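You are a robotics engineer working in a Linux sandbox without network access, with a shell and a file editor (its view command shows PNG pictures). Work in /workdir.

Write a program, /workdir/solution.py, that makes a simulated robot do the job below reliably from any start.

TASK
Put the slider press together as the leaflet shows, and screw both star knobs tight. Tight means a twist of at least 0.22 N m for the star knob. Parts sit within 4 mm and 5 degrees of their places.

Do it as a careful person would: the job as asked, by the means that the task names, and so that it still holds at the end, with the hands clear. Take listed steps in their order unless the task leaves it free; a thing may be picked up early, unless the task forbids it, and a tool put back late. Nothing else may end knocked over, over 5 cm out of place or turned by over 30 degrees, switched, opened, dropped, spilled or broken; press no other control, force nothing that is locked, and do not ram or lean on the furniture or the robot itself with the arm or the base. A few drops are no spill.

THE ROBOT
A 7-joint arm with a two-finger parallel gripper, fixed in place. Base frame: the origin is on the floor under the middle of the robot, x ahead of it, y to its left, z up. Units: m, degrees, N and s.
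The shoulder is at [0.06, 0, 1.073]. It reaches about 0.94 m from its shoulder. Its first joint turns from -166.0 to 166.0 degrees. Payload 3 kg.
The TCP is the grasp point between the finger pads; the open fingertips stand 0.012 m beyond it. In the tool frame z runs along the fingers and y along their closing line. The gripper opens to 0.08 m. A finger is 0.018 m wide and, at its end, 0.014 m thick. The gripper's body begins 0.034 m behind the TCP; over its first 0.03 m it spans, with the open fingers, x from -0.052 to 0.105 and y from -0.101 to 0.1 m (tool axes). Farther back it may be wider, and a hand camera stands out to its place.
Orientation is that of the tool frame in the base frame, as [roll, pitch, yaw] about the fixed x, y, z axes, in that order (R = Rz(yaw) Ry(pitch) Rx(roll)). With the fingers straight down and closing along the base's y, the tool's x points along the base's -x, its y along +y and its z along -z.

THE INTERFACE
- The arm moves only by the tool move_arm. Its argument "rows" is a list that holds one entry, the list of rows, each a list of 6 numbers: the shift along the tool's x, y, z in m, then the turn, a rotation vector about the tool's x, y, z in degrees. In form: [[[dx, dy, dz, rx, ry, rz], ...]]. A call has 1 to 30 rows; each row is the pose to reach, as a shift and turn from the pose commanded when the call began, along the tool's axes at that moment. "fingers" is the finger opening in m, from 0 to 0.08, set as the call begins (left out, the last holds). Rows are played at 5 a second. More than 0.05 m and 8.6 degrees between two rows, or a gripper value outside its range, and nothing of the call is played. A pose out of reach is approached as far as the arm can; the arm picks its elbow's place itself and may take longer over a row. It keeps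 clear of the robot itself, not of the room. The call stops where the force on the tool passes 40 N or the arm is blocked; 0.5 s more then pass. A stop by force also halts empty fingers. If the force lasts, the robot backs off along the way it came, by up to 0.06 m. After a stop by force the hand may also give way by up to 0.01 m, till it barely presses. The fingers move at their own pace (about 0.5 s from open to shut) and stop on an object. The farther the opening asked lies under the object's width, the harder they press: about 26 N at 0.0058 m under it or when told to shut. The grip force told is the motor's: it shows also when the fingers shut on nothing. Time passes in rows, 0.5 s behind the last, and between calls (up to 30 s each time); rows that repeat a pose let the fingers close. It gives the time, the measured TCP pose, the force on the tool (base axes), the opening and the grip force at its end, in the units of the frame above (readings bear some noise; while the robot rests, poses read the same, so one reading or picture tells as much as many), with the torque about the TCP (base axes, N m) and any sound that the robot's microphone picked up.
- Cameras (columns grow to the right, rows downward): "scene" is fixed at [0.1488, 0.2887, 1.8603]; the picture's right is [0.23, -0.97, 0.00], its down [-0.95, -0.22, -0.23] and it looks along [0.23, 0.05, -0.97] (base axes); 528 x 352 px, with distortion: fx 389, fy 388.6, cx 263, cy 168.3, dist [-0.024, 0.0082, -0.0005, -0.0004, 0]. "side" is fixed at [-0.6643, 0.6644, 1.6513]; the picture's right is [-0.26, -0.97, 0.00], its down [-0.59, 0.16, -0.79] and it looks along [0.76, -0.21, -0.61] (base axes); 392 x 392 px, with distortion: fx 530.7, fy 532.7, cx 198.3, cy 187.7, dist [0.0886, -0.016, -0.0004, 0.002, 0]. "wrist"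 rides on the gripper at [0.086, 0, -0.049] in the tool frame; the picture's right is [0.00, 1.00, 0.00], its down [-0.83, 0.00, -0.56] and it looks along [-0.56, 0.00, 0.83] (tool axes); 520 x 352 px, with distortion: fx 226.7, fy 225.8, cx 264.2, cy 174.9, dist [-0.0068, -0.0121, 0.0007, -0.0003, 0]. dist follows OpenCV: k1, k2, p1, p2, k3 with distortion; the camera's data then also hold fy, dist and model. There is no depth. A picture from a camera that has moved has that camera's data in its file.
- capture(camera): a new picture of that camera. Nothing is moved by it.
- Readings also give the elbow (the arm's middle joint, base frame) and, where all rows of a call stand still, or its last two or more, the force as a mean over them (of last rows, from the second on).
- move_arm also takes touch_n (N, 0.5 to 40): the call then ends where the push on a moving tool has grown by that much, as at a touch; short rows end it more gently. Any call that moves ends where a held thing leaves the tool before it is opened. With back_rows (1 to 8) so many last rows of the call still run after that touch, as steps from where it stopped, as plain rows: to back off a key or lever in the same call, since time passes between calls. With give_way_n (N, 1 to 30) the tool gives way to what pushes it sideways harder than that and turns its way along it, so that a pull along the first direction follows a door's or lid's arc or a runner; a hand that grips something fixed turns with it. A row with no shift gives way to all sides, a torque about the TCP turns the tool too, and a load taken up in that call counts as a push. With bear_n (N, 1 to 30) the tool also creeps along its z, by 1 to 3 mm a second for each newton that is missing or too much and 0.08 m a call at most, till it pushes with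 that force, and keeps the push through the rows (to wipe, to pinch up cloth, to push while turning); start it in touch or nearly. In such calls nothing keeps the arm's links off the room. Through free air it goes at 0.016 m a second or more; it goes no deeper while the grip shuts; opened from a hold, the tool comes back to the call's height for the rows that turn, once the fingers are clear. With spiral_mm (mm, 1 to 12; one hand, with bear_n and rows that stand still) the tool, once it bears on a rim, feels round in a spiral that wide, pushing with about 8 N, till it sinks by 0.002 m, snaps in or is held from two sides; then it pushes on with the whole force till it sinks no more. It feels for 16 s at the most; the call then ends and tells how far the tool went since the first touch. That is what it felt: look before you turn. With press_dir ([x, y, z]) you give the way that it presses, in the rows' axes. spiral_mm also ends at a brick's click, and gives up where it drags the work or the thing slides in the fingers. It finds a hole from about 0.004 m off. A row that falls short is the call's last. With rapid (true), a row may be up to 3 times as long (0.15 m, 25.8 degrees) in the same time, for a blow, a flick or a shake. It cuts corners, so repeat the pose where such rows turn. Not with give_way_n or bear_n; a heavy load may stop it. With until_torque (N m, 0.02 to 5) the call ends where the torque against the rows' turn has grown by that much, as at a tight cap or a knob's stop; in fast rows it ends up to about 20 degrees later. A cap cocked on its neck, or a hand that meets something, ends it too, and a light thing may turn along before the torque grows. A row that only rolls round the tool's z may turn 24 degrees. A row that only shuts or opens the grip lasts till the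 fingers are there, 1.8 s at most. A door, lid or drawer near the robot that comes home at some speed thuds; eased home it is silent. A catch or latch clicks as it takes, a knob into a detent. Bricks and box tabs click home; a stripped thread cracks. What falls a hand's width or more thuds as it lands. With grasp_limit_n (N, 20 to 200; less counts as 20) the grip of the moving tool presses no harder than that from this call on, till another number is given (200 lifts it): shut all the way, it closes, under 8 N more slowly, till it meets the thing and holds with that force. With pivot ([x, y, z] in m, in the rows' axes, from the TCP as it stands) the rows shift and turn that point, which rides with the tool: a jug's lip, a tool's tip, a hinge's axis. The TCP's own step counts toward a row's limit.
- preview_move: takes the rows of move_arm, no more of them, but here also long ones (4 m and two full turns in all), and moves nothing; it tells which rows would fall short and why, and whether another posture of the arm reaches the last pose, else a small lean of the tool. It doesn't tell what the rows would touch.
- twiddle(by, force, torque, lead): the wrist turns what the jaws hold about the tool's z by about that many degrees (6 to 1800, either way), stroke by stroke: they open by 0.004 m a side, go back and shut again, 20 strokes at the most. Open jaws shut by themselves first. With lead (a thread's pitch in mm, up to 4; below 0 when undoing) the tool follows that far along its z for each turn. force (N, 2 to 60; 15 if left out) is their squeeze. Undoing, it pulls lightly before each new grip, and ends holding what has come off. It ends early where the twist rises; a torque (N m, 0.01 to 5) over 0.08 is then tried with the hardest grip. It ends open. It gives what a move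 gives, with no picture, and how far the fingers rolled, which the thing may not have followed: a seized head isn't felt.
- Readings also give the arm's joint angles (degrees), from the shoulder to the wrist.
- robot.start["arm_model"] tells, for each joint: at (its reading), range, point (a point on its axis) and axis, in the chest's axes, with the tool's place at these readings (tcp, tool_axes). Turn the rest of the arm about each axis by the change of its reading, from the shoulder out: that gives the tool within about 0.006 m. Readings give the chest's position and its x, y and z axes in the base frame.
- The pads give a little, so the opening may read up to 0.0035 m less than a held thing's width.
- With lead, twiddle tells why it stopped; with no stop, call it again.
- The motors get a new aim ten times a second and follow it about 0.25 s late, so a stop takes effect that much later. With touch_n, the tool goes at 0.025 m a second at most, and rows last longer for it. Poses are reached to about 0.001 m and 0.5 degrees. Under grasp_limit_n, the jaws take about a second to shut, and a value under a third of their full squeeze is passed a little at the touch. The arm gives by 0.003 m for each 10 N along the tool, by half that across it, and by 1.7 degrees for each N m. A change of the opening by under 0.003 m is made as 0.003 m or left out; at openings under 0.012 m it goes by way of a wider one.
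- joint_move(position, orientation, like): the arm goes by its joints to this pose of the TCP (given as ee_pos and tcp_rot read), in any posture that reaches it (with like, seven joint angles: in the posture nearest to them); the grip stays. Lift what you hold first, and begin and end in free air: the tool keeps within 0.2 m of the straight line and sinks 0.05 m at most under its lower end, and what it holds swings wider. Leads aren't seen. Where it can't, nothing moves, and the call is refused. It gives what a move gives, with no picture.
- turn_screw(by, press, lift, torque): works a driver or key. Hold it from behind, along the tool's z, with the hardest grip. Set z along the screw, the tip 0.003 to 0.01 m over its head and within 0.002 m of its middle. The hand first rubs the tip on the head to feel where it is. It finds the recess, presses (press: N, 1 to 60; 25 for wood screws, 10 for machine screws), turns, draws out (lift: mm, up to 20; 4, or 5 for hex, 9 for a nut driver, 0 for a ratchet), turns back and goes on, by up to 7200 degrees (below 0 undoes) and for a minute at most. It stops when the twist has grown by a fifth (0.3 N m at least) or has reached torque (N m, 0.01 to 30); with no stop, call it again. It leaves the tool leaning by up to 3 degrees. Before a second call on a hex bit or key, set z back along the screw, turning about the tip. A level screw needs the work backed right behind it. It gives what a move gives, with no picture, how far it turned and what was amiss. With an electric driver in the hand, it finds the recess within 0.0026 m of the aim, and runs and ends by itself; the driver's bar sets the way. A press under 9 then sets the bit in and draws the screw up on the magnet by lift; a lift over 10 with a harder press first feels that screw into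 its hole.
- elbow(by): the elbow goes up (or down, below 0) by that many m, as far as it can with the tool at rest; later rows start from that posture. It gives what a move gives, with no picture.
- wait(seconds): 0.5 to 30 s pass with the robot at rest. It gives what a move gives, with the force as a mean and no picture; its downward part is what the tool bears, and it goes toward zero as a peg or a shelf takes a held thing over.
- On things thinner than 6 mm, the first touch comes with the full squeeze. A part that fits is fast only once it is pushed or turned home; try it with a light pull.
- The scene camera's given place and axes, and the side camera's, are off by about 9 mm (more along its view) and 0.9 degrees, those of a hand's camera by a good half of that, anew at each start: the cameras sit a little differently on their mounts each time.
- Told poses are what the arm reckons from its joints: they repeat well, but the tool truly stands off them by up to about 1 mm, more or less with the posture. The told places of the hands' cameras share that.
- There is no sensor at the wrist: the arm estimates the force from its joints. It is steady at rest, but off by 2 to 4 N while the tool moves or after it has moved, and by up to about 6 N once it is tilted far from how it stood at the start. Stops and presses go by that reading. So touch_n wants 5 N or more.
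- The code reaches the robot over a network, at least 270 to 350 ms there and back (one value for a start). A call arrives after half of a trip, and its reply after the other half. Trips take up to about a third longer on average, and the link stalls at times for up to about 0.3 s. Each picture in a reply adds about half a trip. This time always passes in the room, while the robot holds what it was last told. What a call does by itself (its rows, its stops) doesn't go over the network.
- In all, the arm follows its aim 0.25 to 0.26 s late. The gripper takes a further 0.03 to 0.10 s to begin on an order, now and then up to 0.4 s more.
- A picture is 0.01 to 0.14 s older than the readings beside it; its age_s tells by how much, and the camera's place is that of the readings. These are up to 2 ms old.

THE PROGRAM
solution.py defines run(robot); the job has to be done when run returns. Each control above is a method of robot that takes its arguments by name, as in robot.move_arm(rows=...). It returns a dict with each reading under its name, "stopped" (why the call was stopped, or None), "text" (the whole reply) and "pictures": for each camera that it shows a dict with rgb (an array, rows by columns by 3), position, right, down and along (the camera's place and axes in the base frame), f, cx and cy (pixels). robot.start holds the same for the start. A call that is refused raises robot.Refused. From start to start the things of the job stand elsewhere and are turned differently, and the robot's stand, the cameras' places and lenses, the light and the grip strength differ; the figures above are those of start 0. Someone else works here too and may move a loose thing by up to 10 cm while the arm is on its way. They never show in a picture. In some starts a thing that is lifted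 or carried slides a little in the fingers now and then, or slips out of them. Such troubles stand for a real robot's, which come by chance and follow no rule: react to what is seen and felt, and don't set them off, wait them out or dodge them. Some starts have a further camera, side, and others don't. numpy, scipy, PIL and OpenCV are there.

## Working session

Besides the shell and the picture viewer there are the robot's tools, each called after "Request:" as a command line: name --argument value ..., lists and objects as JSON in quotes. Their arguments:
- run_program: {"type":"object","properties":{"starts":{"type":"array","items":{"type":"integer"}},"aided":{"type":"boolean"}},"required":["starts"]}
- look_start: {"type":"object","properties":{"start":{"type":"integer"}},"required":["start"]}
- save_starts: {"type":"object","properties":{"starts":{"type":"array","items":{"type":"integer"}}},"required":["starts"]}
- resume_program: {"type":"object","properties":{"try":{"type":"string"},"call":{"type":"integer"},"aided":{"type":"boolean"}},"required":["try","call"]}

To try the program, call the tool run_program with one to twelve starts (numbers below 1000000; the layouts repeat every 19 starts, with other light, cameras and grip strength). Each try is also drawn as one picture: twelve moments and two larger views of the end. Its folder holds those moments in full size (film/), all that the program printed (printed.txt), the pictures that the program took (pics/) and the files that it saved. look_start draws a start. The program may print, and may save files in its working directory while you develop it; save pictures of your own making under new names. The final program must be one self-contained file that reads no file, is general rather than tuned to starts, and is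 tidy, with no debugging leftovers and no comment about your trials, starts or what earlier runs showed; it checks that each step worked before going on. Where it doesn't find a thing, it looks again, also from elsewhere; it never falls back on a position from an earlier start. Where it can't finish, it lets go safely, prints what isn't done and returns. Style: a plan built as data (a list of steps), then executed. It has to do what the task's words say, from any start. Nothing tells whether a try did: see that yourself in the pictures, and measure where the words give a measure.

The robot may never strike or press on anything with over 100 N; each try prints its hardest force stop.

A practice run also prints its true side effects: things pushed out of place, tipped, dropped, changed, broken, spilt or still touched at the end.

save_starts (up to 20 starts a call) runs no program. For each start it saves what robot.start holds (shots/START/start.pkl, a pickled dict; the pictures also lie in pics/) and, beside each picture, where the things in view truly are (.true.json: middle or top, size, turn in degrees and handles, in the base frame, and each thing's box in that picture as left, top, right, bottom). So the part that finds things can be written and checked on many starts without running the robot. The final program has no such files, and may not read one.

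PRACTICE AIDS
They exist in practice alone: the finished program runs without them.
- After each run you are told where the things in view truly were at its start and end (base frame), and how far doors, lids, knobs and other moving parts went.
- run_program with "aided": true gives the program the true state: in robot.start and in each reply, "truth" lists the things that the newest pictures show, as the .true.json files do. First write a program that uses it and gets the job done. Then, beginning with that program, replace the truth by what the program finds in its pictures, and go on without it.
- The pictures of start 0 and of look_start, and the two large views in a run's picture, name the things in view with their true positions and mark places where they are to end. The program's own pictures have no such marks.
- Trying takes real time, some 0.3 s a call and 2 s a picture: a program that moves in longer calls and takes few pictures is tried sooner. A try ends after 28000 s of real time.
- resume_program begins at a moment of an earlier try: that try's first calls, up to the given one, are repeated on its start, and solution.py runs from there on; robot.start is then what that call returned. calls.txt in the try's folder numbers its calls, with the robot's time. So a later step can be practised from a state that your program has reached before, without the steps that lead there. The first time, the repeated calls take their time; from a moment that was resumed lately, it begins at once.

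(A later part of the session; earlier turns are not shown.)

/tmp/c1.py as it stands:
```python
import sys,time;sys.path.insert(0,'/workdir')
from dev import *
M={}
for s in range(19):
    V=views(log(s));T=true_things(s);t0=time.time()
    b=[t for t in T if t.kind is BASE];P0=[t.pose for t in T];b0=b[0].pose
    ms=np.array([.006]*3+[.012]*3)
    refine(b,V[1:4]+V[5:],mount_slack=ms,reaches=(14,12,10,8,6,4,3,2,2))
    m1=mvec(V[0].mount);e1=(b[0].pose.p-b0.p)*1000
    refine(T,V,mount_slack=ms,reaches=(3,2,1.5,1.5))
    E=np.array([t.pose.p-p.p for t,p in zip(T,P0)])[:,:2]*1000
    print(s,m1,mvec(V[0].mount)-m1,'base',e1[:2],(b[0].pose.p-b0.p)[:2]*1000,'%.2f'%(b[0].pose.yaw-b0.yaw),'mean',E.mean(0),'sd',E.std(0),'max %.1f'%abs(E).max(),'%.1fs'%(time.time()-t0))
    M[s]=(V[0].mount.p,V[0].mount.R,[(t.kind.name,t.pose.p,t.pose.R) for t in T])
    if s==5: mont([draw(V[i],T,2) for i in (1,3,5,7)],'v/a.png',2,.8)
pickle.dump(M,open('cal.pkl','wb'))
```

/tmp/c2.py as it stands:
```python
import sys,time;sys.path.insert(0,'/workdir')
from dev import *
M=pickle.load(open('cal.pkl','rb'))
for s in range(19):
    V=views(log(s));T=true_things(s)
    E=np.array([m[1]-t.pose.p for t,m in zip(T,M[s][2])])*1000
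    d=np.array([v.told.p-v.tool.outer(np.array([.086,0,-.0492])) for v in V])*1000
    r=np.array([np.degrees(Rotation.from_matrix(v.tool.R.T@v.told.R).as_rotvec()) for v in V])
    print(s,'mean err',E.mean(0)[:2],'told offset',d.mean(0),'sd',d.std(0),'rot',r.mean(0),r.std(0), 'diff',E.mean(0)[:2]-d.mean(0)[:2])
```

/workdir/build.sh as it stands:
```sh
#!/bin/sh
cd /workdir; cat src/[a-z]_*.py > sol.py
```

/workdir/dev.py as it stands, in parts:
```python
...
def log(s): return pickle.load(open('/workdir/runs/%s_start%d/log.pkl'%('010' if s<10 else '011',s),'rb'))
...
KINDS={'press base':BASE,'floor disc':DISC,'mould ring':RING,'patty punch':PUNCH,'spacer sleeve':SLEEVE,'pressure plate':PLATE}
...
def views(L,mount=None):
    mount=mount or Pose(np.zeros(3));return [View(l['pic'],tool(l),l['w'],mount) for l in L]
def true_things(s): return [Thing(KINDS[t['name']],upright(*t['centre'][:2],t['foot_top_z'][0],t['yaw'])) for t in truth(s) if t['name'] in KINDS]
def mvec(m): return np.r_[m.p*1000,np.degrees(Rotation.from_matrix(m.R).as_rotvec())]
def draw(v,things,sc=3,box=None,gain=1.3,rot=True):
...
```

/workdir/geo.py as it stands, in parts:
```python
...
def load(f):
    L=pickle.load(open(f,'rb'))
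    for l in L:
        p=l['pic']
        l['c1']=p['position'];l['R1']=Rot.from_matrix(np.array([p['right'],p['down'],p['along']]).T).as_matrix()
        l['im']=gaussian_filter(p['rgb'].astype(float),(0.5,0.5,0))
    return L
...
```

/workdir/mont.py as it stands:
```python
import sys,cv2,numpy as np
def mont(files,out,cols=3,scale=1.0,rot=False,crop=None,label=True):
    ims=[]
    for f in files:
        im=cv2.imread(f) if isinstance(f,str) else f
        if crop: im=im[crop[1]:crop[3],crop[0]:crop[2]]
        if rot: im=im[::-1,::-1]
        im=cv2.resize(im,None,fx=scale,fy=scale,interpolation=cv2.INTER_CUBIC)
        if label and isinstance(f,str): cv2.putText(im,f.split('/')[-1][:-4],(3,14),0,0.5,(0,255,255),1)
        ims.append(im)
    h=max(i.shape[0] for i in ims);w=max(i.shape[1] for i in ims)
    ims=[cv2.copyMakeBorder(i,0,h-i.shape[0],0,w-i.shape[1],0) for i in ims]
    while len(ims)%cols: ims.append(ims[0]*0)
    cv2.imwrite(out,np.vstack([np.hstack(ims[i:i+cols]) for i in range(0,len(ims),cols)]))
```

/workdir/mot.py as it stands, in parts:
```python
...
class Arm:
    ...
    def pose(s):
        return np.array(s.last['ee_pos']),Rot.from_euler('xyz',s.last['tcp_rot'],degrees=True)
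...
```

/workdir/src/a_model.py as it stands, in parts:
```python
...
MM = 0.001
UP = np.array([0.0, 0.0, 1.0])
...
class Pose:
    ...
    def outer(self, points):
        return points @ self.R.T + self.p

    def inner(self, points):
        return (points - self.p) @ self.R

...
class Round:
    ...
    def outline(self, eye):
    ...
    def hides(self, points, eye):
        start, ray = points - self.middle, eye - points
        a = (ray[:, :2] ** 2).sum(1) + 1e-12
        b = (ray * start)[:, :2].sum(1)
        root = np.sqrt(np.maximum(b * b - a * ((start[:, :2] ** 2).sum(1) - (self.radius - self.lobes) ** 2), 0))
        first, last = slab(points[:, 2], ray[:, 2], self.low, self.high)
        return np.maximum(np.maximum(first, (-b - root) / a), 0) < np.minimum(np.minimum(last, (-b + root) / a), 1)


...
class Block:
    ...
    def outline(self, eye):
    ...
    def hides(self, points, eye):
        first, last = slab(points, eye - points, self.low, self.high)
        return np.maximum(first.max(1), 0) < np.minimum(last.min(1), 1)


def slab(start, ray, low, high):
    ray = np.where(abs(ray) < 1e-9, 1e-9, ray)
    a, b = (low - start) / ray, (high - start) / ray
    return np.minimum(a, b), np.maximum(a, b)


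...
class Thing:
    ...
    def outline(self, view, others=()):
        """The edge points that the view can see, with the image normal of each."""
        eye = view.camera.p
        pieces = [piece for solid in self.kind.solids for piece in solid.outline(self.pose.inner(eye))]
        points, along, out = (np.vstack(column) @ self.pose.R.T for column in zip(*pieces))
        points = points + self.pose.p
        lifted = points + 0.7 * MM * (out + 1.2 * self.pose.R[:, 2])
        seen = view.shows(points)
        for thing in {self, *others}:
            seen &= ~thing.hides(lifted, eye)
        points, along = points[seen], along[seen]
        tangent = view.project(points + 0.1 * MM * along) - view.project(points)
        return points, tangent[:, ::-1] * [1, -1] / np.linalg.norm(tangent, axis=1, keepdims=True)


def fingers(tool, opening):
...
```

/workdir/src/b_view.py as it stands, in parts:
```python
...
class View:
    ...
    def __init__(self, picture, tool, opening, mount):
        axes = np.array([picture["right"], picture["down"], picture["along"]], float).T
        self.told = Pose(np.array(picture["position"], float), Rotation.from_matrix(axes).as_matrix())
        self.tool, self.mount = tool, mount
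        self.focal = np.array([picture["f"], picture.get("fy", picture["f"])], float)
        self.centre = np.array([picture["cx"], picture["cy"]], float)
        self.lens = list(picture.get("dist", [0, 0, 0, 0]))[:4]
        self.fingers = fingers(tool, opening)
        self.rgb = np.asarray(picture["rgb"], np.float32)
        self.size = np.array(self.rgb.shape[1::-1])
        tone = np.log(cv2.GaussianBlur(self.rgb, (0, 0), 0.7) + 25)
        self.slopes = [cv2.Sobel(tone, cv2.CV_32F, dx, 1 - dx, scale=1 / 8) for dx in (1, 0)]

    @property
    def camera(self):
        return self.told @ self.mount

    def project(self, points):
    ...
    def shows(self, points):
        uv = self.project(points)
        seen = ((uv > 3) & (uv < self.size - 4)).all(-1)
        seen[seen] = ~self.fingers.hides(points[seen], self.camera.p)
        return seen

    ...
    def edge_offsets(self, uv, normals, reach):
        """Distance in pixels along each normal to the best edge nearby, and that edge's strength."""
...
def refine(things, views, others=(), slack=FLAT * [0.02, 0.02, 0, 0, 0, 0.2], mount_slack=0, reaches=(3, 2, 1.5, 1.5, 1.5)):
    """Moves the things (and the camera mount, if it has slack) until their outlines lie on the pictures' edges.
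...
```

View /workdir/v/a.png

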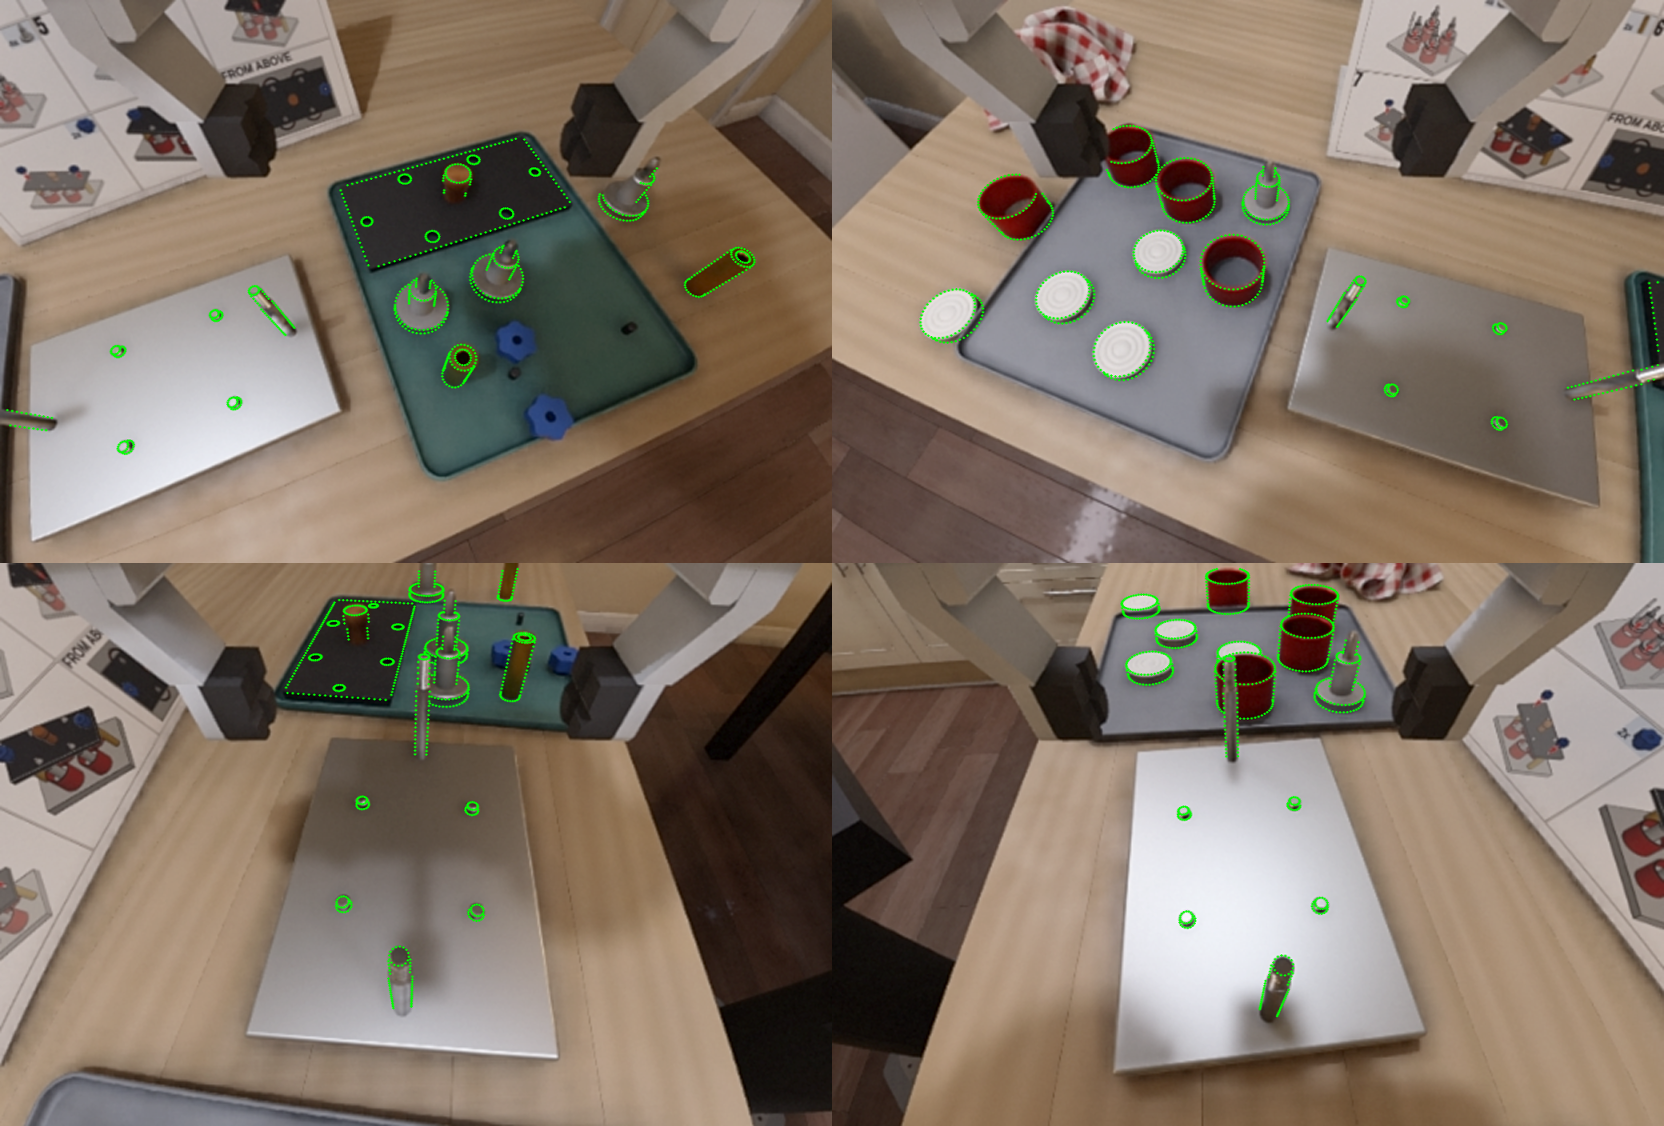

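```bash
cd /workdir; python3 - <<'E'
import re
s=open('src/a_model.py').read()
s=s.replace("first, last = slab(points, eye - points, self.low, self.high)\n        return np.maximum(first.max","first, last = slab(points, eye - points, self.low + self.bevel, self.high - self.bevel)\n        return np.maximum(first.max")
s=s.replace("(self.radius - self.lobes) ** 2), 0))\n        first, last = slab(points[:, 2], ray[:, 2], self.low, self.high)","(self.radius - self.lobes - self.bevel) ** 2), 0))\n        first, last = slab(points[:, 2], ray[:, 2], self.low, self.high - self.bevel / 2)")
s=s.replace("lifted = points + 0.7 * MM * (out + 1.2 * self.pose.R[:, 2])","lifted = points + 0.2 * MM * (out + 2 * self.pose.R[:, 2])")
open('src/a_model.py','w').write(s)
E
./build.sh; python3 /tmp/c1.py; python3 /tmp/c2.py | sed 's/sd.*diff/diff/'
cat > /tmp/c3.py <<'E'
import sys,time;sys.path.insert(0,'/workdir')
from dev import *
import collections
M=pickle.load(open('cal.pkl','rb'));KN={k.name:k for k in KINDS.values()}
st=collections.defaultdict(list)
for s in range(19):
    V=views(log(s),Pose(M[s][0],M[s][1]));T=[Thing(KN[n],Pose(p,R)) for n,p,R in M[s][2]]
    for v in V:
        for t in T:
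            if np.linalg.norm(t.pose.p-v.camera.p)>.42: continue
            eye=t.pose.inner(v.camera.p)
            for i,so in enumerate(t.kind.solids):
                for j,(P,A,O) in enumerate(so.outline(eye)):
                    if not len(P): continue
                    P=t.pose.outer(P);A=A@t.pose.R.T;O=O@t.pose.R.T
                    ok=v.shows(P)
                    for o in T: ok&=~o.hides(P+.0002*(O+2*UP),v.camera.p)
                    if not ok.any(): continue
                    P,A,O=P[ok],A[ok],O[ok];uv=v.project(P);tg=v.project(P+1e-4*A)-uv;n=tg[:,::-1]*[1,-1]/np.linalg.norm(tg,axis=1,keepdims=True)
                    k=((v.project(P+.001*O)-uv)*n).sum(1);d,w=v.edge_offsets(uv,n,2)
                    e=v.camera.p-P;e/=np.linalg.norm(e,axis=1,keepdims=True);f=(e*O).sum(1)
                    nm='%s r%.0f z%.0f %d'%(t.kind.name,so.radius*1000,so.high*1000,j) if isinstance(so,Round) else t.kind.name+' box'
                    for a,b,c,g in zip(d,w,k,f): st[nm,'near' if g>.2 else 'far' if g<-.2 else 'mid'].append((a/c,b,a*np.sign(c)))
for k in sorted(st):
    a=np.array(st[k]);g=a[:,1]>.3
    if len(a)>50: print(k,len(a),'strength %.2f'%a[:,1].mean(),'mm %.2f px %.2f iqr %.2f'%(np.median(a[g,0]),np.median(a[g,2]),np.subtract(*np.percentile(a[g,2],[75,25]))))
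E
python3 /tmp/c3.py
```

```text
0 [ 2.09 -2.29  6.76  0.05  0.44 -0.43] [ 0.48  0.36 -0.03  0.04 -0.09  0.02] base [-1.43  0.22] [-1.46  0.28] -0.11 mean [-0.35  0.32] sd [0.6  0.44] max 1.5 1.5s
1 [ 3.78  1.85  5.12 -0.    0.15 -0.3 ] [ 0.11  0.32 -0.26  0.04 -0.01 -0.02] base [-1.37 -1.04] [-1.44 -0.95] 0.28 mean [-0.7  -0.33] sd [0.78 0.53] max 1.8 1.5s
2 [ -0.18   0.06 -10.86  -0.26   0.17  -0.14] [ 0.6   0.25 -0.25  0.03 -0.12  0.01] base [ 0.59 -2.46] [ 0.59 -2.48] -0.00 mean [ 0.9  -1.35] sd [0.84 0.97] max 3.0 1.5s
3 [-3.4   5.57 -3.54 -0.02  0.17 -0.16] [ 0.56  0.29 -0.41  0.03 -0.1  -0.  ] base [0.08 0.62] [0.03 0.61] 0.40 mean [0.45 0.51] sd [0.51 0.71] max 2.8 1.5s
4 [-1.98  2.62 -0.15 -0.3   0.02 -0.61] [ 0.62  0.36 -0.52  0.04 -0.11 -0.02] base [0.47 0.94] [0.38 0.96] -0.20 mean [0.97 0.66] sd [0.87 0.6 ] max 2.9 1.6s
5 [ 2.19  2.52  0.21 -0.71  0.22 -0.  ] [ 0.23  0.14 -0.18  0.02 -0.05  0.01] base [ 1.27 -2.88] [ 1.2  -2.82] 0.12 mean [ 1.22 -2.26] sd [0.6  0.92] max 3.5 1.6s
6 [ 1.15  3.95  0.21 -0.02  0.34  0.28] [ 0.22  0.59 -0.2   0.08 -0.04  0.03] base [-0.35  0.24] [-0.4   0.26] -0.34 mean [-0.01  0.7 ] sd [0.48 0.57] max 2.4 1.5s
7 [-2.14  3.02  6.33  0.12  0.58  0.32] [ 0.25  0.38 -0.2   0.06 -0.05 -0.  ] base [-0.99  0.25] [-0.98  0.2 ] 0.28 mean [-0.57 -0.06] sd [0.74 0.61] max 1.6 1.3s
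8 [ 3.19 -4.89 -3.02  0.56 -0.26 -0.37] [ 0.57  0.44 -0.25  0.07 -0.1  -0.01] base [-0.79  0.13] [-0.83  0.16] -0.25 mean [-0.45  0.35] sd [0.57 0.51] max 1.4 1.3s
9 [-3.11  2.08  4.63  0.14 -0.01  0.4 ] [ 0.36  0.29 -0.24  0.05 -0.06 -0.05] base [-1.4   0.25] [-1.49  0.22] -0.08 mean [-0.16  0.38] sd [0.75 0.54] max 1.5 1.3s
10 [ 0.07  2.46  2.59 -0.56  0.27  0.85] [ 0.43  0.34 -0.06  0.05 -0.08  0.04] base [-1.78  0.94] [-1.82  1.  ] 0.54 mean [-0.99  0.26] sd [0.56 0.46] max 1.8 1.3s
11 [ 1.21  5.34  1.38 -0.21 -0.23 -0.08] [ 0.45  0.26 -0.33  0.05 -0.07 -0.  ] base [-1.65 -1.4 ] [-1.71 -1.45] -0.10 mean [-1.01 -1.31] sd [0.58 0.59] max 2.3 1.5s
12 [-2.28 -3.65 -6.58 -0.26 -0.08 -0.14] [ 0.39  0.34 -0.35  0.04 -0.07 -0.03] base [ 0.17 -0.77] [ 0.11 -0.72] -0.35 mean [ 0.73 -0.31] sd [0.6  0.49] max 1.9 1.5s
13 [-1.42  3.73 -1.83  0.52 -0.39 -0.01] [ 0.18 -0.08 -0.42 -0.03 -0.04 -0.08] base [0.03 1.68] [0.   1.64] -0.24 mean [0.08 1.88] sd [0.5  0.42] max 2.9 1.5s
14 [-3.87 -0.38 -0.65 -0.4  -0.85 -0.16] [ 0.18  0.3  -0.17  0.04 -0.04 -0.08] base [-1.15 -0.76] [-1.23 -0.77] -0.00 mean [-0.6  -0.26] sd [0.7  0.76] max 1.7 1.3s
15 [ 4.07  0.32 -4.68  0.4  -0.66  0.21] [ 0.28  0.29 -0.29  0.04 -0.05  0.  ] base [-0.68 -1.17] [-0.72 -1.13] 0.19 mean [-0.29 -0.21] sd [0.57 0.74] max 1.3 1.3s
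16 [-6.57  1.83  0.07  0.02 -0.1   0.02] [ 0.27  0.54  0.05  0.08 -0.06 -0.04] base [-1.6  -1.34] [-1.61 -1.31] 0.03 mean [-1.07 -1.  ] sd [0.75 0.66] max 2.2 1.4s
17 [-2.01 -2.    5.23 -0.28  0.24  0.15] [ 0.25  0.07 -0.3   0.   -0.04  0.01] base [-1.8   1.03] [-1.87  1.1 ] 0.22 mean [-0.67  0.69] sd [0.86 0.44] max 1.9 1.4s
18 [ 2.01 -1.62  3.99  0.05  0.12  0.11] [ 0.36  0.24 -0.33  0.04 -0.06 -0.03] base [ 1.36 -0.42] [ 1.31 -0.35] -0.27 mean [ 1.25 -0.41] sd [0.7 0.5] max 2.3 1.4s
0 mean err [-0.35  0.32] told offset [-0.76  0.82  0.15] diff [ 0.41 -0.5 ]
1 mean err [-0.7  -0.33] told offset [-0.44 -1.16  0.03] diff [-0.26  0.84]
2 mean err [ 0.9  -1.35] told offset [ 0.48 -0.72 -0.01] diff [ 0.42 -0.63]
3 mean err [0.45 0.51] told offset [ 1.13  0.52 -0.02] diff [-0.68 -0.01]
4 mean err [0.97 0.66] told offset [ 1.36 -0.19  0.15] diff [-0.39  0.86]
5 mean err [ 1.22 -2.26] told offset [-0.17 -1.18  0.09] diff [ 1.4  -1.07]
6 mean err [-0.01  0.7 ] told offset [-0.3   0.8   0.07] diff [ 0.29 -0.1 ]
7 mean err [-0.57 -0.06] told offset [-1.11 -0.03  0.02] diff [ 0.54 -0.04]
8 mean err [-0.45  0.35] told offset [-1.04  0.68  0.08] diff [ 0.6  -0.33]
9 mean err [-0.16  0.38] told offset [-1.29  0.2  -0.01] diff [1.13 0.18]
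10 mean err [-0.99  0.26] told offset [-0.6   1.07  0.25] diff [-0.39 -0.81]
11 mean err [-1.01 -1.31] told offset [-0.67 -0.35 -0.07] diff [-0.33 -0.96]
12 mean err [ 0.73 -0.31] told offset [ 1.09 -0.32 -0.04] diff [-0.36  0.01]
13 mean err [0.08 1.88] told offset [-0.6   1.07  0.02] diff [0.68 0.81]
14 mean err [-0.6  -0.26] told offset [-0.88 -0.16 -0.01] diff [ 0.28 -0.09]
15 mean err [-0.29 -0.21] told offset [-0.29 -1.06  0.08] diff [0.   0.85]
16 mean err [-1.07 -1.  ] told offset [-0.74 -0.94 -0.02] diff [-0.33 -0.06]
17 mean err [-0.67  0.69] told offset [-0.79  0.43 -0.15] diff [0.13 0.26]
18 mean err [ 1.25 -0.41] told offset [ 1.15 -0.32  0.04] diff [ 0.09 -0.09]
('base box', 'far') 12243 strength 0.87 mm -0.10 px -0.06 iqr 0.56
('base box', 'mid') 5044 strength 0.97 mm -0.07 px -0.06 iqr 0.61
('base box', 'near') 2189 strength 0.99 mm 0.42 px 0.32 iqr 0.49
('base r4 z107 0', 'far') 1585 strength 0.69 mm 0.07 px 0.06 iqr 0.88
('base r4 z107 0', 'mid') 1032 strength 0.70 mm -0.00 px -0.00 iqr 1.32
('base r4 z107 0', 'near') 1527 strength 0.66 mm -0.58 px -0.52 iqr 1.31
('base r4 z107 1', 'mid') 1353 strength 0.80 mm -0.40 px -0.39 iqr 1.45
('base r4 z107 2', 'mid') 1340 strength 0.86 mm -0.12 px -0.12 iqr 1.09
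('base r5 z24 0', 'far') 3253 strength 0.60 mm 0.90 px 0.63 iqr 0.90
('base r5 z24 0', 'mid') 3204 strength 0.72 mm 1.01 px 0.82 iqr 1.97
('base r5 z24 0', 'near') 3063 strength 0.73 mm -0.48 px -0.33 iqr 1.76
('base r5 z24 1', 'far') 1113 strength 0.76 mm 0.55 px 0.38 iqr 1.70
('base r5 z24 1', 'mid') 3665 strength 0.84 mm 0.11 px 0.09 iqr 0.85
('base r5 z24 1', 'near') 3373 strength 0.91 mm -0.22 px -0.15 iqr 1.20
('base r5 z84 0', 'mid') 4716 strength 0.77 mm -0.67 px -0.58 iqr 1.09
('base r5 z84 1', 'mid') 4710 strength 0.86 mm -0.51 px -0.44 iqr 0.88
('floor disc r26 z12 0', 'far') 2597 strength 0.98 mm 0.40 px 0.26 iqr 0.37
('floor disc r26 z12 0', 'mid') 2874 strength 0.99 mm 0.69 px 0.53 iqr 0.55
('floor disc r26 z12 0', 'near') 1830 strength 0.98 mm 1.42 px 0.97 iqr 0.59
('floor disc r26 z12 1', 'mid') 2325 strength 0.97 mm -0.42 px -0.32 iqr 1.18
('floor disc r26 z12 1', 'near') 1786 strength 0.91 mm -0.01 px -0.00 iqr 1.20
('floor disc r26 z12 2', 'mid') 344 strength 0.95 mm 0.07 px 0.06 iqr 0.41
('floor disc r26 z12 3', 'mid') 356 strength 0.95 mm -0.52 px -0.36 iqr 0.55
('pressure plate box', 'far') 1939 strength 0.67 mm 0.13 px 0.10 iqr 0.85
('pressure plate box', 'mid') 827 strength 0.77 mm 0.23 px 0.20 iqr 0.89
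('pressure plate box', 'near') 1070 strength 0.96 mm -0.03 px -0.02 iqr 0.35
('pressure plate r12 z29 0', 'mid') 79 strength 0.78 mm 0.60 px 0.43 iqr 0.28
('pressure plate r12 z29 1', 'mid') 84 strength 0.72 mm 0.18 px 0.13 iqr 0.47
('pressure plate r14 z46 0', 'far') 224 strength 0.98 mm 0.57 px 0.33 iqr 0.41
('pressure plate r14 z46 0', 'mid') 113 strength 0.98 mm 1.17 px 0.85 iqr 0.74
('pressure plate r14 z46 0', 'near') 233 strength 0.94 mm 2.02 px 1.32 iqr 0.54
('pressure plate r14 z46 1', 'mid') 69 strength 0.95 mm 0.06 px 0.05 iqr 0.30
('pressure plate r14 z46 2', 'mid') 68 strength 0.86 mm -0.78 px -0.53 iqr 0.84
('pressure plate r6 z10 0', 'far') 544 strength 0.98 mm -0.63 px -0.44 iqr 0.46
('pressure plate r6 z10 0', 'mid') 436 strength 0.95 mm -0.47 px -0.40 iqr 0.45
('pressure plate r6 z10 0', 'near') 497 strength 0.84 mm -0.94 px -0.63 iqr 0.65
('pressure plate r7 z10 0', 'far') 863 strength 0.98 mm -0.50 px -0.32 iqr 0.35
('pressure plate r7 z10 0', 'mid') 494 strength 0.86 mm -0.37 px -0.27 iqr 0.35
('pressure plate r7 z10 0', 'near') 821 strength 0.51 mm -0.62 px -0.44 iqr 0.57
('punch r12 z45 0', 'far') 1241 strength 0.63 mm 0.14 px 0.12 iqr 0.73
('punch r12 z45 0', 'mid') 1452 strength 0.67 mm 0.47 px 0.41 iqr 1.24
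('punch r12 z45 0', 'near') 1830 strength 0.86 mm 1.04 px 0.78 iqr 0.95
('punch r12 z45 1', 'mid') 1783 strength 0.68 mm -0.33 px -0.30 iqr 1.05
('punch r12 z45 2', 'mid') 1778 strength 0.76 mm -0.19 px -0.16 iqr 0.77
('punch r26 z9 0', 'far') 2506 strength 0.84 mm 0.43 px 0.31 iqr 0.48
('punch r26 z9 0', 'mid') 2756 strength 0.95 mm 0.10 px 0.08 iqr 0.43
('punch r26 z9 0', 'near') 2904 strength 0.99 mm 0.33 px 0.23 iqr 0.53
('punch r26 z9 1', 'mid') 2290 strength 0.93 mm -1.02 px -0.74 iqr 1.15
('punch r26 z9 1', 'near') 2911 strength 0.81 mm -0.39 px -0.26 iqr 2.00
('punch r26 z9 2', 'mid') 462 strength 0.94 mm -0.62 px -0.45 iqr 0.50
('punch r26 z9 3', 'mid') 455 strength 0.94 mm -0.48 px -0.36 iqr 0.58
('punch r6 z65 0', 'mid') 846 strength 0.76 mm -0.45 px -0.42 iqr 0.99
('punch r6 z65 1', 'mid') 844 strength 0.69 mm -0.36 px -0.32 iqr 0.78
('ring r30 z38 0', 'far') 2785 strength 0.86 mm -1.66 px -1.09 iqr 1.13
('ring r30 z38 0', 'mid') 1669 strength 0.86 mm -0.89 px -0.66 iqr 1.24
('ring r30 z38 0', 'near') 2163 strength 0.93 mm 0.16 px 0.12 iqr 1.41
('ring r30 z38 1', 'mid') 1411 strength 0.87 mm -0.75 px -0.53 iqr 1.05
('ring r30 z38 1', 'near') 2156 strength 0.96 mm -0.44 px -0.28 iqr 0.76
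('ring r30 z38 2', 'mid') 1268 strength 0.86 mm -1.10 px -0.79 iqr 1.06
('ring r30 z38 3', 'mid') 1273 strength 0.81 mm -1.21 px -0.84 iqr 1.12
('sleeve r10 z62 0', 'far') 657 strength 0.95 mm -0.03 px -0.03 iqr 0.76
('sleeve r10 z62 0', 'mid') 650 strength 0.95 mm 0.28 px 0.26 iqr 0.83
('sleeve r10 z62 0', 'near') 584 strength 0.81 mm 0.80 px 0.72 iqr 1.31
('sleeve r10 z62 1', 'mid') 631 strength 0.88 mm -0.47 px -0.36 iqr 0.57
('sleeve r10 z62 1', 'near') 602 strength 0.95 mm -0.33 px -0.23 iqr 0.51
('sleeve r10 z62 2', 'mid') 1239 strength 0.90 mm -0.65 px -0.52 iqr 0.63
('sleeve r10 z62 3', 'mid') 1312 strength 0.88 mm -0.63 px -0.53 iqr 0.60
('sleeve r6 z62 0', 'far') 509 strength 0.82 mm -0.90 px -0.91 iqr 2.32
('sleeve r6 z62 0', 'mid') 528 strength 0.82 mm -0.88 px -0.83 iqr 1.22
('sleeve r6 z62 0', 'near') 473 strength 0.92 mm 0.03 px 0.02 iqr 0.97
```

```bash
cd /workdir; cat > /tmp/c4.py <<'E'
import sys,time;sys.path.insert(0,'/workdir')
from dev import *
import collections
M=pickle.load(open('cal.pkl','rb'));KN={k.name:k for k in KINDS.values()}
res={}
for G in (1,1.5,2.2):
  st=collections.defaultdict(list);err=[]
  for s in range(19):
    V=views(log(s),Pose(M[s][0],M[s][1]));T=[Thing(KN[n],Pose(p,R)) for n,p,R in M[s][2]]
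    for v in V:
        lin=cv2.GaussianBlur((v.rgb+25)**G,(0,0),.7).astype('f4');nm=cv2.GaussianBlur(lin.mean(2),(0,0),5)[...,None]*G
        v.slopes=[cv2.Sobel(lin,cv2.CV_32F,dx,1-dx,scale=1/8)/nm for dx in (1,0)]
    refine(T,V,mount_slack=np.array([.006]*3+[.012]*3),reaches=(2,1.5,1.5,1.5))
    E=np.array([t.pose.p-u.pose.p for t,u in zip(T,true_things(s))])*1000;err.append(np.r_[E.std(0)[:2],E[0,:2]-E.mean(0)[:2],mvec(V[0].mount)])
    for v in V:
        for t in T:
            if np.linalg.norm(t.pose.p-v.camera.p)>.42: continue
            eye=t.pose.inner(v.camera.p)
            for i,so in enumerate(t.kind.solids):
                for j,(P,A,O) in enumerate(so.outline(eye)):
                    if not len(P): continue
                    P=t.pose.outer(P);A=A@t.pose.R.T;O=O@t.pose.R.T
                    ok=v.shows(P)
                    for o in T: ok&=~o.hides(P+.0002*(O+2*UP),v.camera.p)
                    if not ok.any(): continue
                    P,A,O=P[ok],A[ok],O[ok];uv=v.project(P);tg=v.project(P+1e-4*A)-uv;n=tg[:,::-1]*[1,-1]/np.linalg.norm(tg,axis=1,keepdims=True)
                    k=((v.project(P+.001*O)-uv)*n).sum(1);d,w=v.edge_offsets(uv,n,2)
                    e=v.camera.p-P;e/=np.linalg.norm(e,axis=1,keepdims=True);f=(e*O).sum(1)
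                    nm='%s r%.0f z%.0f %s'%(t.kind.name,so.radius*1000,so.high*1000,'side' if A[0,2]>.5 else j) if isinstance(so,Round) else t.kind.name+' box'
                    for a,b,c,g in zip(d,w,k,f): st[nm,'near' if g>.2 else 'far' if g<-.2 else 'mid'].append((a/c,b,a*np.sign(c)))
  res[G]=st;err=np.array(err);print(G,err.mean(0),err.std(0))
for k in sorted(st):
    o=''
    for G in res:
        a=np.array(res[G][k]);g=a[:,1]>.3
        o+=' | s%.2f mm %5.2f iqr %.2f'%(a[:,1].mean(),np.median(a[g,0]),np.subtract(*np.percentile(a[g,2],[75,25])))
    print('%-32s'%' '.join(k),o)
E
python3 /tmp/c4.py
```

```text
1 [ 0.59  0.56 -0.49 -0.06  0.07  1.31 -0.14 -0.04 -0.08 -0.03] [0.15 0.15 0.3  0.39 2.8  2.85 4.56 0.33 0.35 0.34]
1.5 [ 0.55  0.52 -0.45 -0.03  0.06  1.28 -0.17 -0.05 -0.08 -0.03] [0.15 0.15 0.29 0.39 2.8  2.83 4.56 0.33 0.35 0.34]
2.2 [ 0.53  0.49 -0.39 -0.    0.06  1.25 -0.19 -0.06 -0.07 -0.03] [0.16 0.16 0.27 0.4  2.8  2.82 4.55 0.33 0.36 0.34]
base box far                      | s0.87 mm -0.17 iqr 0.62 | s0.86 mm -0.19 iqr 0.64 | s0.86 mm -0.21 iqr 0.66
base box mid                      | s0.96 mm -0.28 iqr 0.56 | s0.96 mm -0.37 iqr 0.56 | s0.95 mm -0.47 iqr 0.58
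base box near                     | s0.99 mm  0.03 iqr 0.63 | s0.99 mm -0.08 iqr 0.72 | s0.99 mm -0.25 iqr 0.85
base r4 z107 0 far                | s0.69 mm  0.10 iqr 0.83 | s0.68 mm  0.09 iqr 0.82 | s0.67 mm  0.09 iqr 0.80
base r4 z107 0 mid                | s0.68 mm  0.05 iqr 1.36 | s0.68 mm  0.04 iqr 1.36 | s0.67 mm  0.05 iqr 1.40
base r4 z107 0 near               | s0.66 mm -0.70 iqr 1.49 | s0.65 mm -0.78 iqr 1.54 | s0.63 mm -0.80 iqr 1.60
base r4 z107 side mid             | s0.82 mm -0.19 iqr 1.32 | s0.81 mm -0.16 iqr 1.32 | s0.80 mm -0.11 iqr 1.29
base r5 z24 0 far                 | s0.60 mm  0.98 iqr 0.92 | s0.59 mm  0.99 iqr 0.93 | s0.59 mm  1.00 iqr 1.00
base r5 z24 0 mid                 | s0.71 mm  1.07 iqr 2.10 | s0.70 mm  1.08 iqr 2.14 | s0.69 mm  1.11 iqr 2.20
base r5 z24 0 near                | s0.73 mm -0.67 iqr 1.85 | s0.72 mm -0.77 iqr 1.89 | s0.71 mm -0.91 iqr 1.99
base r5 z24 1 far                 | s0.74 mm  0.66 iqr 1.54 | s0.73 mm  0.77 iqr 1.53 | s0.72 mm  0.85 iqr 1.48
base r5 z24 1 mid                 | s0.83 mm  0.20 iqr 0.80 | s0.82 mm  0.23 iqr 0.77 | s0.81 mm  0.27 iqr 0.73
base r5 z24 1 near                | s0.90 mm -0.02 iqr 1.31 | s0.89 mm  0.03 iqr 1.34 | s0.88 mm  0.08 iqr 1.37
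base r5 z84 side mid              | s0.82 mm -0.38 iqr 0.87 | s0.82 mm -0.31 iqr 0.85 | s0.82 mm -0.22 iqr 0.79
floor disc r26 z12 0 far          | s0.98 mm  0.32 iqr 0.32 | s0.98 mm  0.29 iqr 0.32 | s0.98 mm  0.22 iqr 0.30
floor disc r26 z12 0 mid          | s0.99 mm  0.44 iqr 0.50 | s0.99 mm  0.36 iqr 0.48 | s0.99 mm  0.25 iqr 0.44
floor disc r26 z12 0 near         | s0.99 mm  0.94 iqr 0.51 | s0.99 mm  0.75 iqr 0.51 | s0.99 mm  0.53 iqr 0.48
floor disc r26 z12 1 mid          | s0.95 mm -0.68 iqr 1.25 | s0.94 mm -0.76 iqr 1.27 | s0.91 mm -0.90 iqr 1.21
floor disc r26 z12 1 near         | s0.84 mm  0.24 iqr 0.99 | s0.77 mm  0.39 iqr 1.03 | s0.65 mm  0.64 iqr 1.02
floor disc r26 z12 side mid       | s0.95 mm -0.49 iqr 0.60 | s0.95 mm -0.58 iqr 0.62 | s0.94 mm -0.69 iqr 0.54
pressure plate box far            | s0.64 mm  0.20 iqr 0.89 | s0.61 mm  0.20 iqr 0.89 | s0.55 mm  0.22 iqr 0.83
pressure plate box mid            | s0.77 mm  0.38 iqr 0.77 | s0.77 mm  0.42 iqr 0.75 | s0.75 mm  0.45 iqr 0.70
pressure plate box near           | s0.94 mm -0.10 iqr 0.30 | s0.92 mm -0.15 iqr 0.31 | s0.89 mm -0.23 iqr 0.34
pressure plate r12 z29 side mid   | s0.76 mm  0.37 iqr 0.52 | s0.76 mm  0.32 iqr 0.49 | s0.73 mm  0.27 iqr 0.53
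pressure plate r14 z46 0 far      | s0.99 mm  0.15 iqr 0.46 | s0.99 mm  0.01 iqr 0.50 | s0.99 mm -0.18 iqr 0.53
pressure plate r14 z46 0 mid      | s0.99 mm  0.89 iqr 0.85 | s0.99 mm  0.81 iqr 0.91 | s0.99 mm  0.69 iqr 0.93
pressure plate r14 z46 0 near     | s0.95 mm  1.85 iqr 0.50 | s0.95 mm  1.81 iqr 0.46 | s0.97 mm  1.71 iqr 0.46
pressure plate r14 z46 side mid   | s0.89 mm -0.40 iqr 0.79 | s0.88 mm -0.58 iqr 0.98 | s0.84 mm -0.75 iqr 1.18
pressure plate r6 z10 0 far       | s0.97 mm -0.43 iqr 0.49 | s0.97 mm -0.37 iqr 0.51 | s0.96 mm -0.27 iqr 0.54
pressure plate r6 z10 0 mid       | s0.94 mm -0.28 iqr 0.54 | s0.94 mm -0.22 iqr 0.55 | s0.93 mm -0.16 iqr 0.57
pressure plate r6 z10 0 near      | s0.84 mm -0.63 iqr 0.67 | s0.85 mm -0.54 iqr 0.65 | s0.84 mm -0.46 iqr 0.62
pressure plate r7 z10 0 far       | s0.97 mm -0.30 iqr 0.32 | s0.96 mm -0.25 iqr 0.32 | s0.95 mm -0.18 iqr 0.32
pressure plate r7 z10 0 mid       | s0.86 mm -0.15 iqr 0.31 | s0.85 mm -0.11 iqr 0.32 | s0.84 mm -0.05 iqr 0.30
pressure plate r7 z10 0 near      | s0.56 mm -0.49 iqr 0.59 | s0.56 mm -0.45 iqr 0.56 | s0.57 mm -0.42 iqr 0.59
punch r12 z45 0 far               | s0.64 mm  0.19 iqr 0.69 | s0.64 mm  0.19 iqr 0.73 | s0.63 mm  0.19 iqr 0.74
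punch r12 z45 0 mid               | s0.67 mm  0.45 iqr 1.25 | s0.67 mm  0.47 iqr 1.28 | s0.67 mm  0.45 iqr 1.32
punch r12 z45 0 near              | s0.87 mm  0.95 iqr 0.81 | s0.86 mm  0.93 iqr 0.80 | s0.86 mm  0.90 iqr 0.85
punch r12 z45 side mid            | s0.70 mm -0.15 iqr 0.84 | s0.69 mm -0.12 iqr 0.84 | s0.67 mm -0.07 iqr 0.85
punch r26 z9 0 far                | s0.84 mm  0.35 iqr 0.48 | s0.84 mm  0.31 iqr 0.50 | s0.84 mm  0.24 iqr 0.51
punch r26 z9 0 mid                | s0.95 mm -0.09 iqr 0.37 | s0.95 mm -0.13 iqr 0.36 | s0.94 mm -0.19 iqr 0.35
punch r26 z9 0 near               | s0.99 mm  0.01 iqr 0.50 | s0.98 mm -0.03 iqr 0.53 | s0.98 mm -0.09 iqr 0.57
punch r26 z9 1 mid                | s0.91 mm -1.21 iqr 1.18 | s0.90 mm -1.24 iqr 1.16 | s0.88 mm -1.32 iqr 1.15
punch r26 z9 1 near               | s0.73 mm -0.08 iqr 1.93 | s0.68 mm -0.04 iqr 1.97 | s0.59 mm  0.06 iqr 2.05
punch r26 z9 side mid             | s0.94 mm -0.73 iqr 0.49 | s0.94 mm -0.78 iqr 0.48 | s0.94 mm -0.86 iqr 0.47
punch r6 z65 side mid             | s0.72 mm -0.27 iqr 0.70 | s0.70 mm -0.23 iqr 0.64 | s0.68 mm -0.18 iqr 0.59
ring r30 z38 0 far                | s0.93 mm -1.02 iqr 1.00 | s0.93 mm -0.81 iqr 1.05 | s0.92 mm -0.50 iqr 1.21
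ring r30 z38 0 mid                | s0.91 mm -0.66 iqr 1.31 | s0.91 mm -0.50 iqr 1.46 | s0.92 mm -0.29 iqr 1.62
ring r30 z38 0 near               | s0.95 mm  0.16 iqr 1.36 | s0.96 mm  0.28 iqr 1.11 | s0.97 mm  0.42 iqr 1.01
ring r30 z38 1 mid                | s0.86 mm -0.58 iqr 0.83 | s0.82 mm -0.51 iqr 0.73 | s0.77 mm -0.39 iqr 0.59
ring r30 z38 1 near               | s0.94 mm -0.35 iqr 0.56 | s0.91 mm -0.34 iqr 0.52 | s0.85 mm -0.29 iqr 0.48
ring r30 z38 side mid             | s0.88 mm -0.91 iqr 0.95 | s0.86 mm -0.76 iqr 0.87 | s0.85 mm -0.59 iqr 0.85
sleeve r10 z62 0 far              | s0.95 mm  0.19 iqr 0.68 | s0.94 mm  0.23 iqr 0.80 | s0.93 mm  0.23 iqr 1.30
sleeve r10 z62 0 mid              | s0.96 mm  0.32 iqr 0.44 | s0.95 mm  0.30 iqr 0.43 | s0.94 mm  0.26 iqr 0.39
sleeve r10 z62 0 near             | s0.87 mm  0.69 iqr 0.96 | s0.87 mm  0.60 iqr 0.92 | s0.89 mm  0.50 iqr 0.92
sleeve r10 z62 1 far              | s0.87 mm  0.17 iqr 0.46 | s0.78 mm  0.43 iqr 0.69 | s0.74 mm  0.19 iqr 0.39
sleeve r10 z62 1 mid              | s0.84 mm -0.29 iqr 0.43 | s0.82 mm -0.26 iqr 0.41 | s0.78 mm -0.16 iqr 0.40
sleeve r10 z62 1 near             | s0.94 mm -0.16 iqr 0.43 | s0.93 mm -0.13 iqr 0.44 | s0.91 mm -0.09 iqr 0.46
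sleeve r10 z62 side mid           | s0.87 mm -0.45 iqr 0.47 | s0.85 mm -0.40 iqr 0.46 | s0.82 mm -0.33 iqr 0.44
sleeve r6 z62 0 far               | s0.92 mm -1.55 iqr 1.84 | s0.93 mm -1.43 iqr 1.88 | s0.91 mm -1.22 iqr 1.88
sleeve r6 z62 0 mid               | s0.86 mm -0.36 iqr 1.12 | s0.84 mm -0.15 iqr 1.17 | s0.82 mm  0.03 iqr 1.20
sleeve r6 z62 0 near              | s0.92 mm  0.26 iqr 0.74 | s0.91 mm  0.40 iqr 0.68 | s0.91 mm  0.61 iqr 0.73
```

```bash
cd /workdir; python3 - <<'E'
s=open('src/b_view.py').read()
s=s.replace("""        tone = np.log(cv2.GaussianBlur(self.rgb, (0, 0), 0.7) + 25)
        self.slopes = [cv2.Sobel(tone, cv2.CV_32F, dx, 1 - dx, scale=1 / 8) for dx in (1, 0)]
""","""        light = cv2.GaussianBlur((self.rgb + 25) ** 2, (0, 0), 0.7)
        level = cv2.GaussianBlur(light.mean(2), (0, 0), 5)[..., None]
        self.slopes = [cv2.Sobel(light, cv2.CV_32F, dx, 1 - dx, scale=1 / 16) / level for dx in (1, 0)]
""")
open('src/b_view.py','w').write(s)
E
./build.sh; python3 /tmp/c1.py >/dev/null; cat > /tmp/c5.py <<'E'
import sys,time;sys.path.insert(0,'/workdir')
from dev import *
L=pickle.load(open('runs/006_start0/log.pkl','rb'));print([(i,l['tag']) for i,l in enumerate(L)])
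M=pickle.load(open('cal.pkl','rb'));V=views(L,Pose(*M[0][:2]))
ims=[]
uu,vv=np.meshgrid(np.arange(0,520,4.),np.arange(0,352,4.))
for i in [i for i,l in enumerate(L) if l['tag'].endswith('_over')]:
    pass
seen=set();sel=[]
for i,l in enumerate(L):
    k=''.join(c for c in l['tag'] if not c.isdigit())
    if k not in seen and k.endswith(('over','hover')): seen.add(k);sel.append(i)
for i in sel:
    v=V[i];im=draw(v,[],1,rot=False)
    P=v.camera.outer(np.c_[(uu.ravel()-264.2)/226.7,(vv.ravel()-174.9)/225.8,np.ones(uu.size)]*.3)
    h=v.fingers.hides(P,v.camera.p)
    for u in v.project(P[h]).astype(int): cv2.circle(im,tuple(u),0,(0,255,0),-1)
    ims.append(im[::-1,::-1].copy())
mont(ims,'v/a.png',3)
E
python3 /tmp/c5.py
```

```text
[(0, 'disc_hover'), (1, 'disc_shut'), (2, 'disc_over'), (3, 'disc_set'), (4, 'disc_done'), (5, 'disc_hover'), (6, 'disc_shut'), (7, 'disc_over'), (8, 'disc_set'), (9, 'disc_done'), (10, 'disc_hover'), (11, 'disc_shut'), (12, 'disc_over'), (13, 'disc_set'), (14, 'disc_done'), (15, 'disc_hover'), (16, 'disc_shut'), (17, 'disc_over'), (18, 'disc_set'), (19, 'disc_done'), (20, 'ring_hover'), (21, 'ring_shut'), (22, 'ring_over'), (23, 'ring_set'), (24, 'ring_done'), (25, 'ring_hover'), (26, 'ring_shut'), (27, 'ring_over'), (28, 'ring_set'), (29, 'ring_done'), (30, 'ring_hover'), (31, 'ring_shut'), (32, 'ring_over'), (33, 'ring_set'), (34, 'ring_done'), (35, 'ring_hover'), (36, 'ring_shut'), (37, 'ring_over'), (38, 'ring_set'), (39, 'ring_done'), (40, 'punch_hover'), (41, 'punch_shut'), (42, 'punch_over'), (43, 'punch_set'), (44, 'punch_done'), (45, 'punch_hover'), (46, 'punch_shut'), (47, 'punch_over'), (48, 'punch_set'), (49, 'punch_done'), (50, 'punch_hover'), (51, 'punch_shut'), (52, 'punch_over'), (53, 'punch_set'), (54, 'punch_done'), (55, 'punch_hover'),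 (56, 'punch_shut'), (57, 'punch_over'), (58, 'punch_set'), (59, 'punch_done'), (60, 'sleeve_hover'), (61, 'sleeve_shut'), (62, 'sleeve_over'), (63, 'sleeve_set'), (64, 'sleeve_done'), (65, 'sleeve_hover'), (66, 'sleeve_shut'), (67, 'sleeve_over'), (68, 'sleeve_set'), (69, 'sleeve_done'), (70, 'plate_hover'), (71, 'plate_shut'), (72, 'plate_over'), (73, 'plate_set'), (74, 'plate_done'), (75, 'knob_hover'), (76, 'knob_shut'), (77, 'knob_over'), (78, 'knob_set'), (79, 'twiddled')]
```

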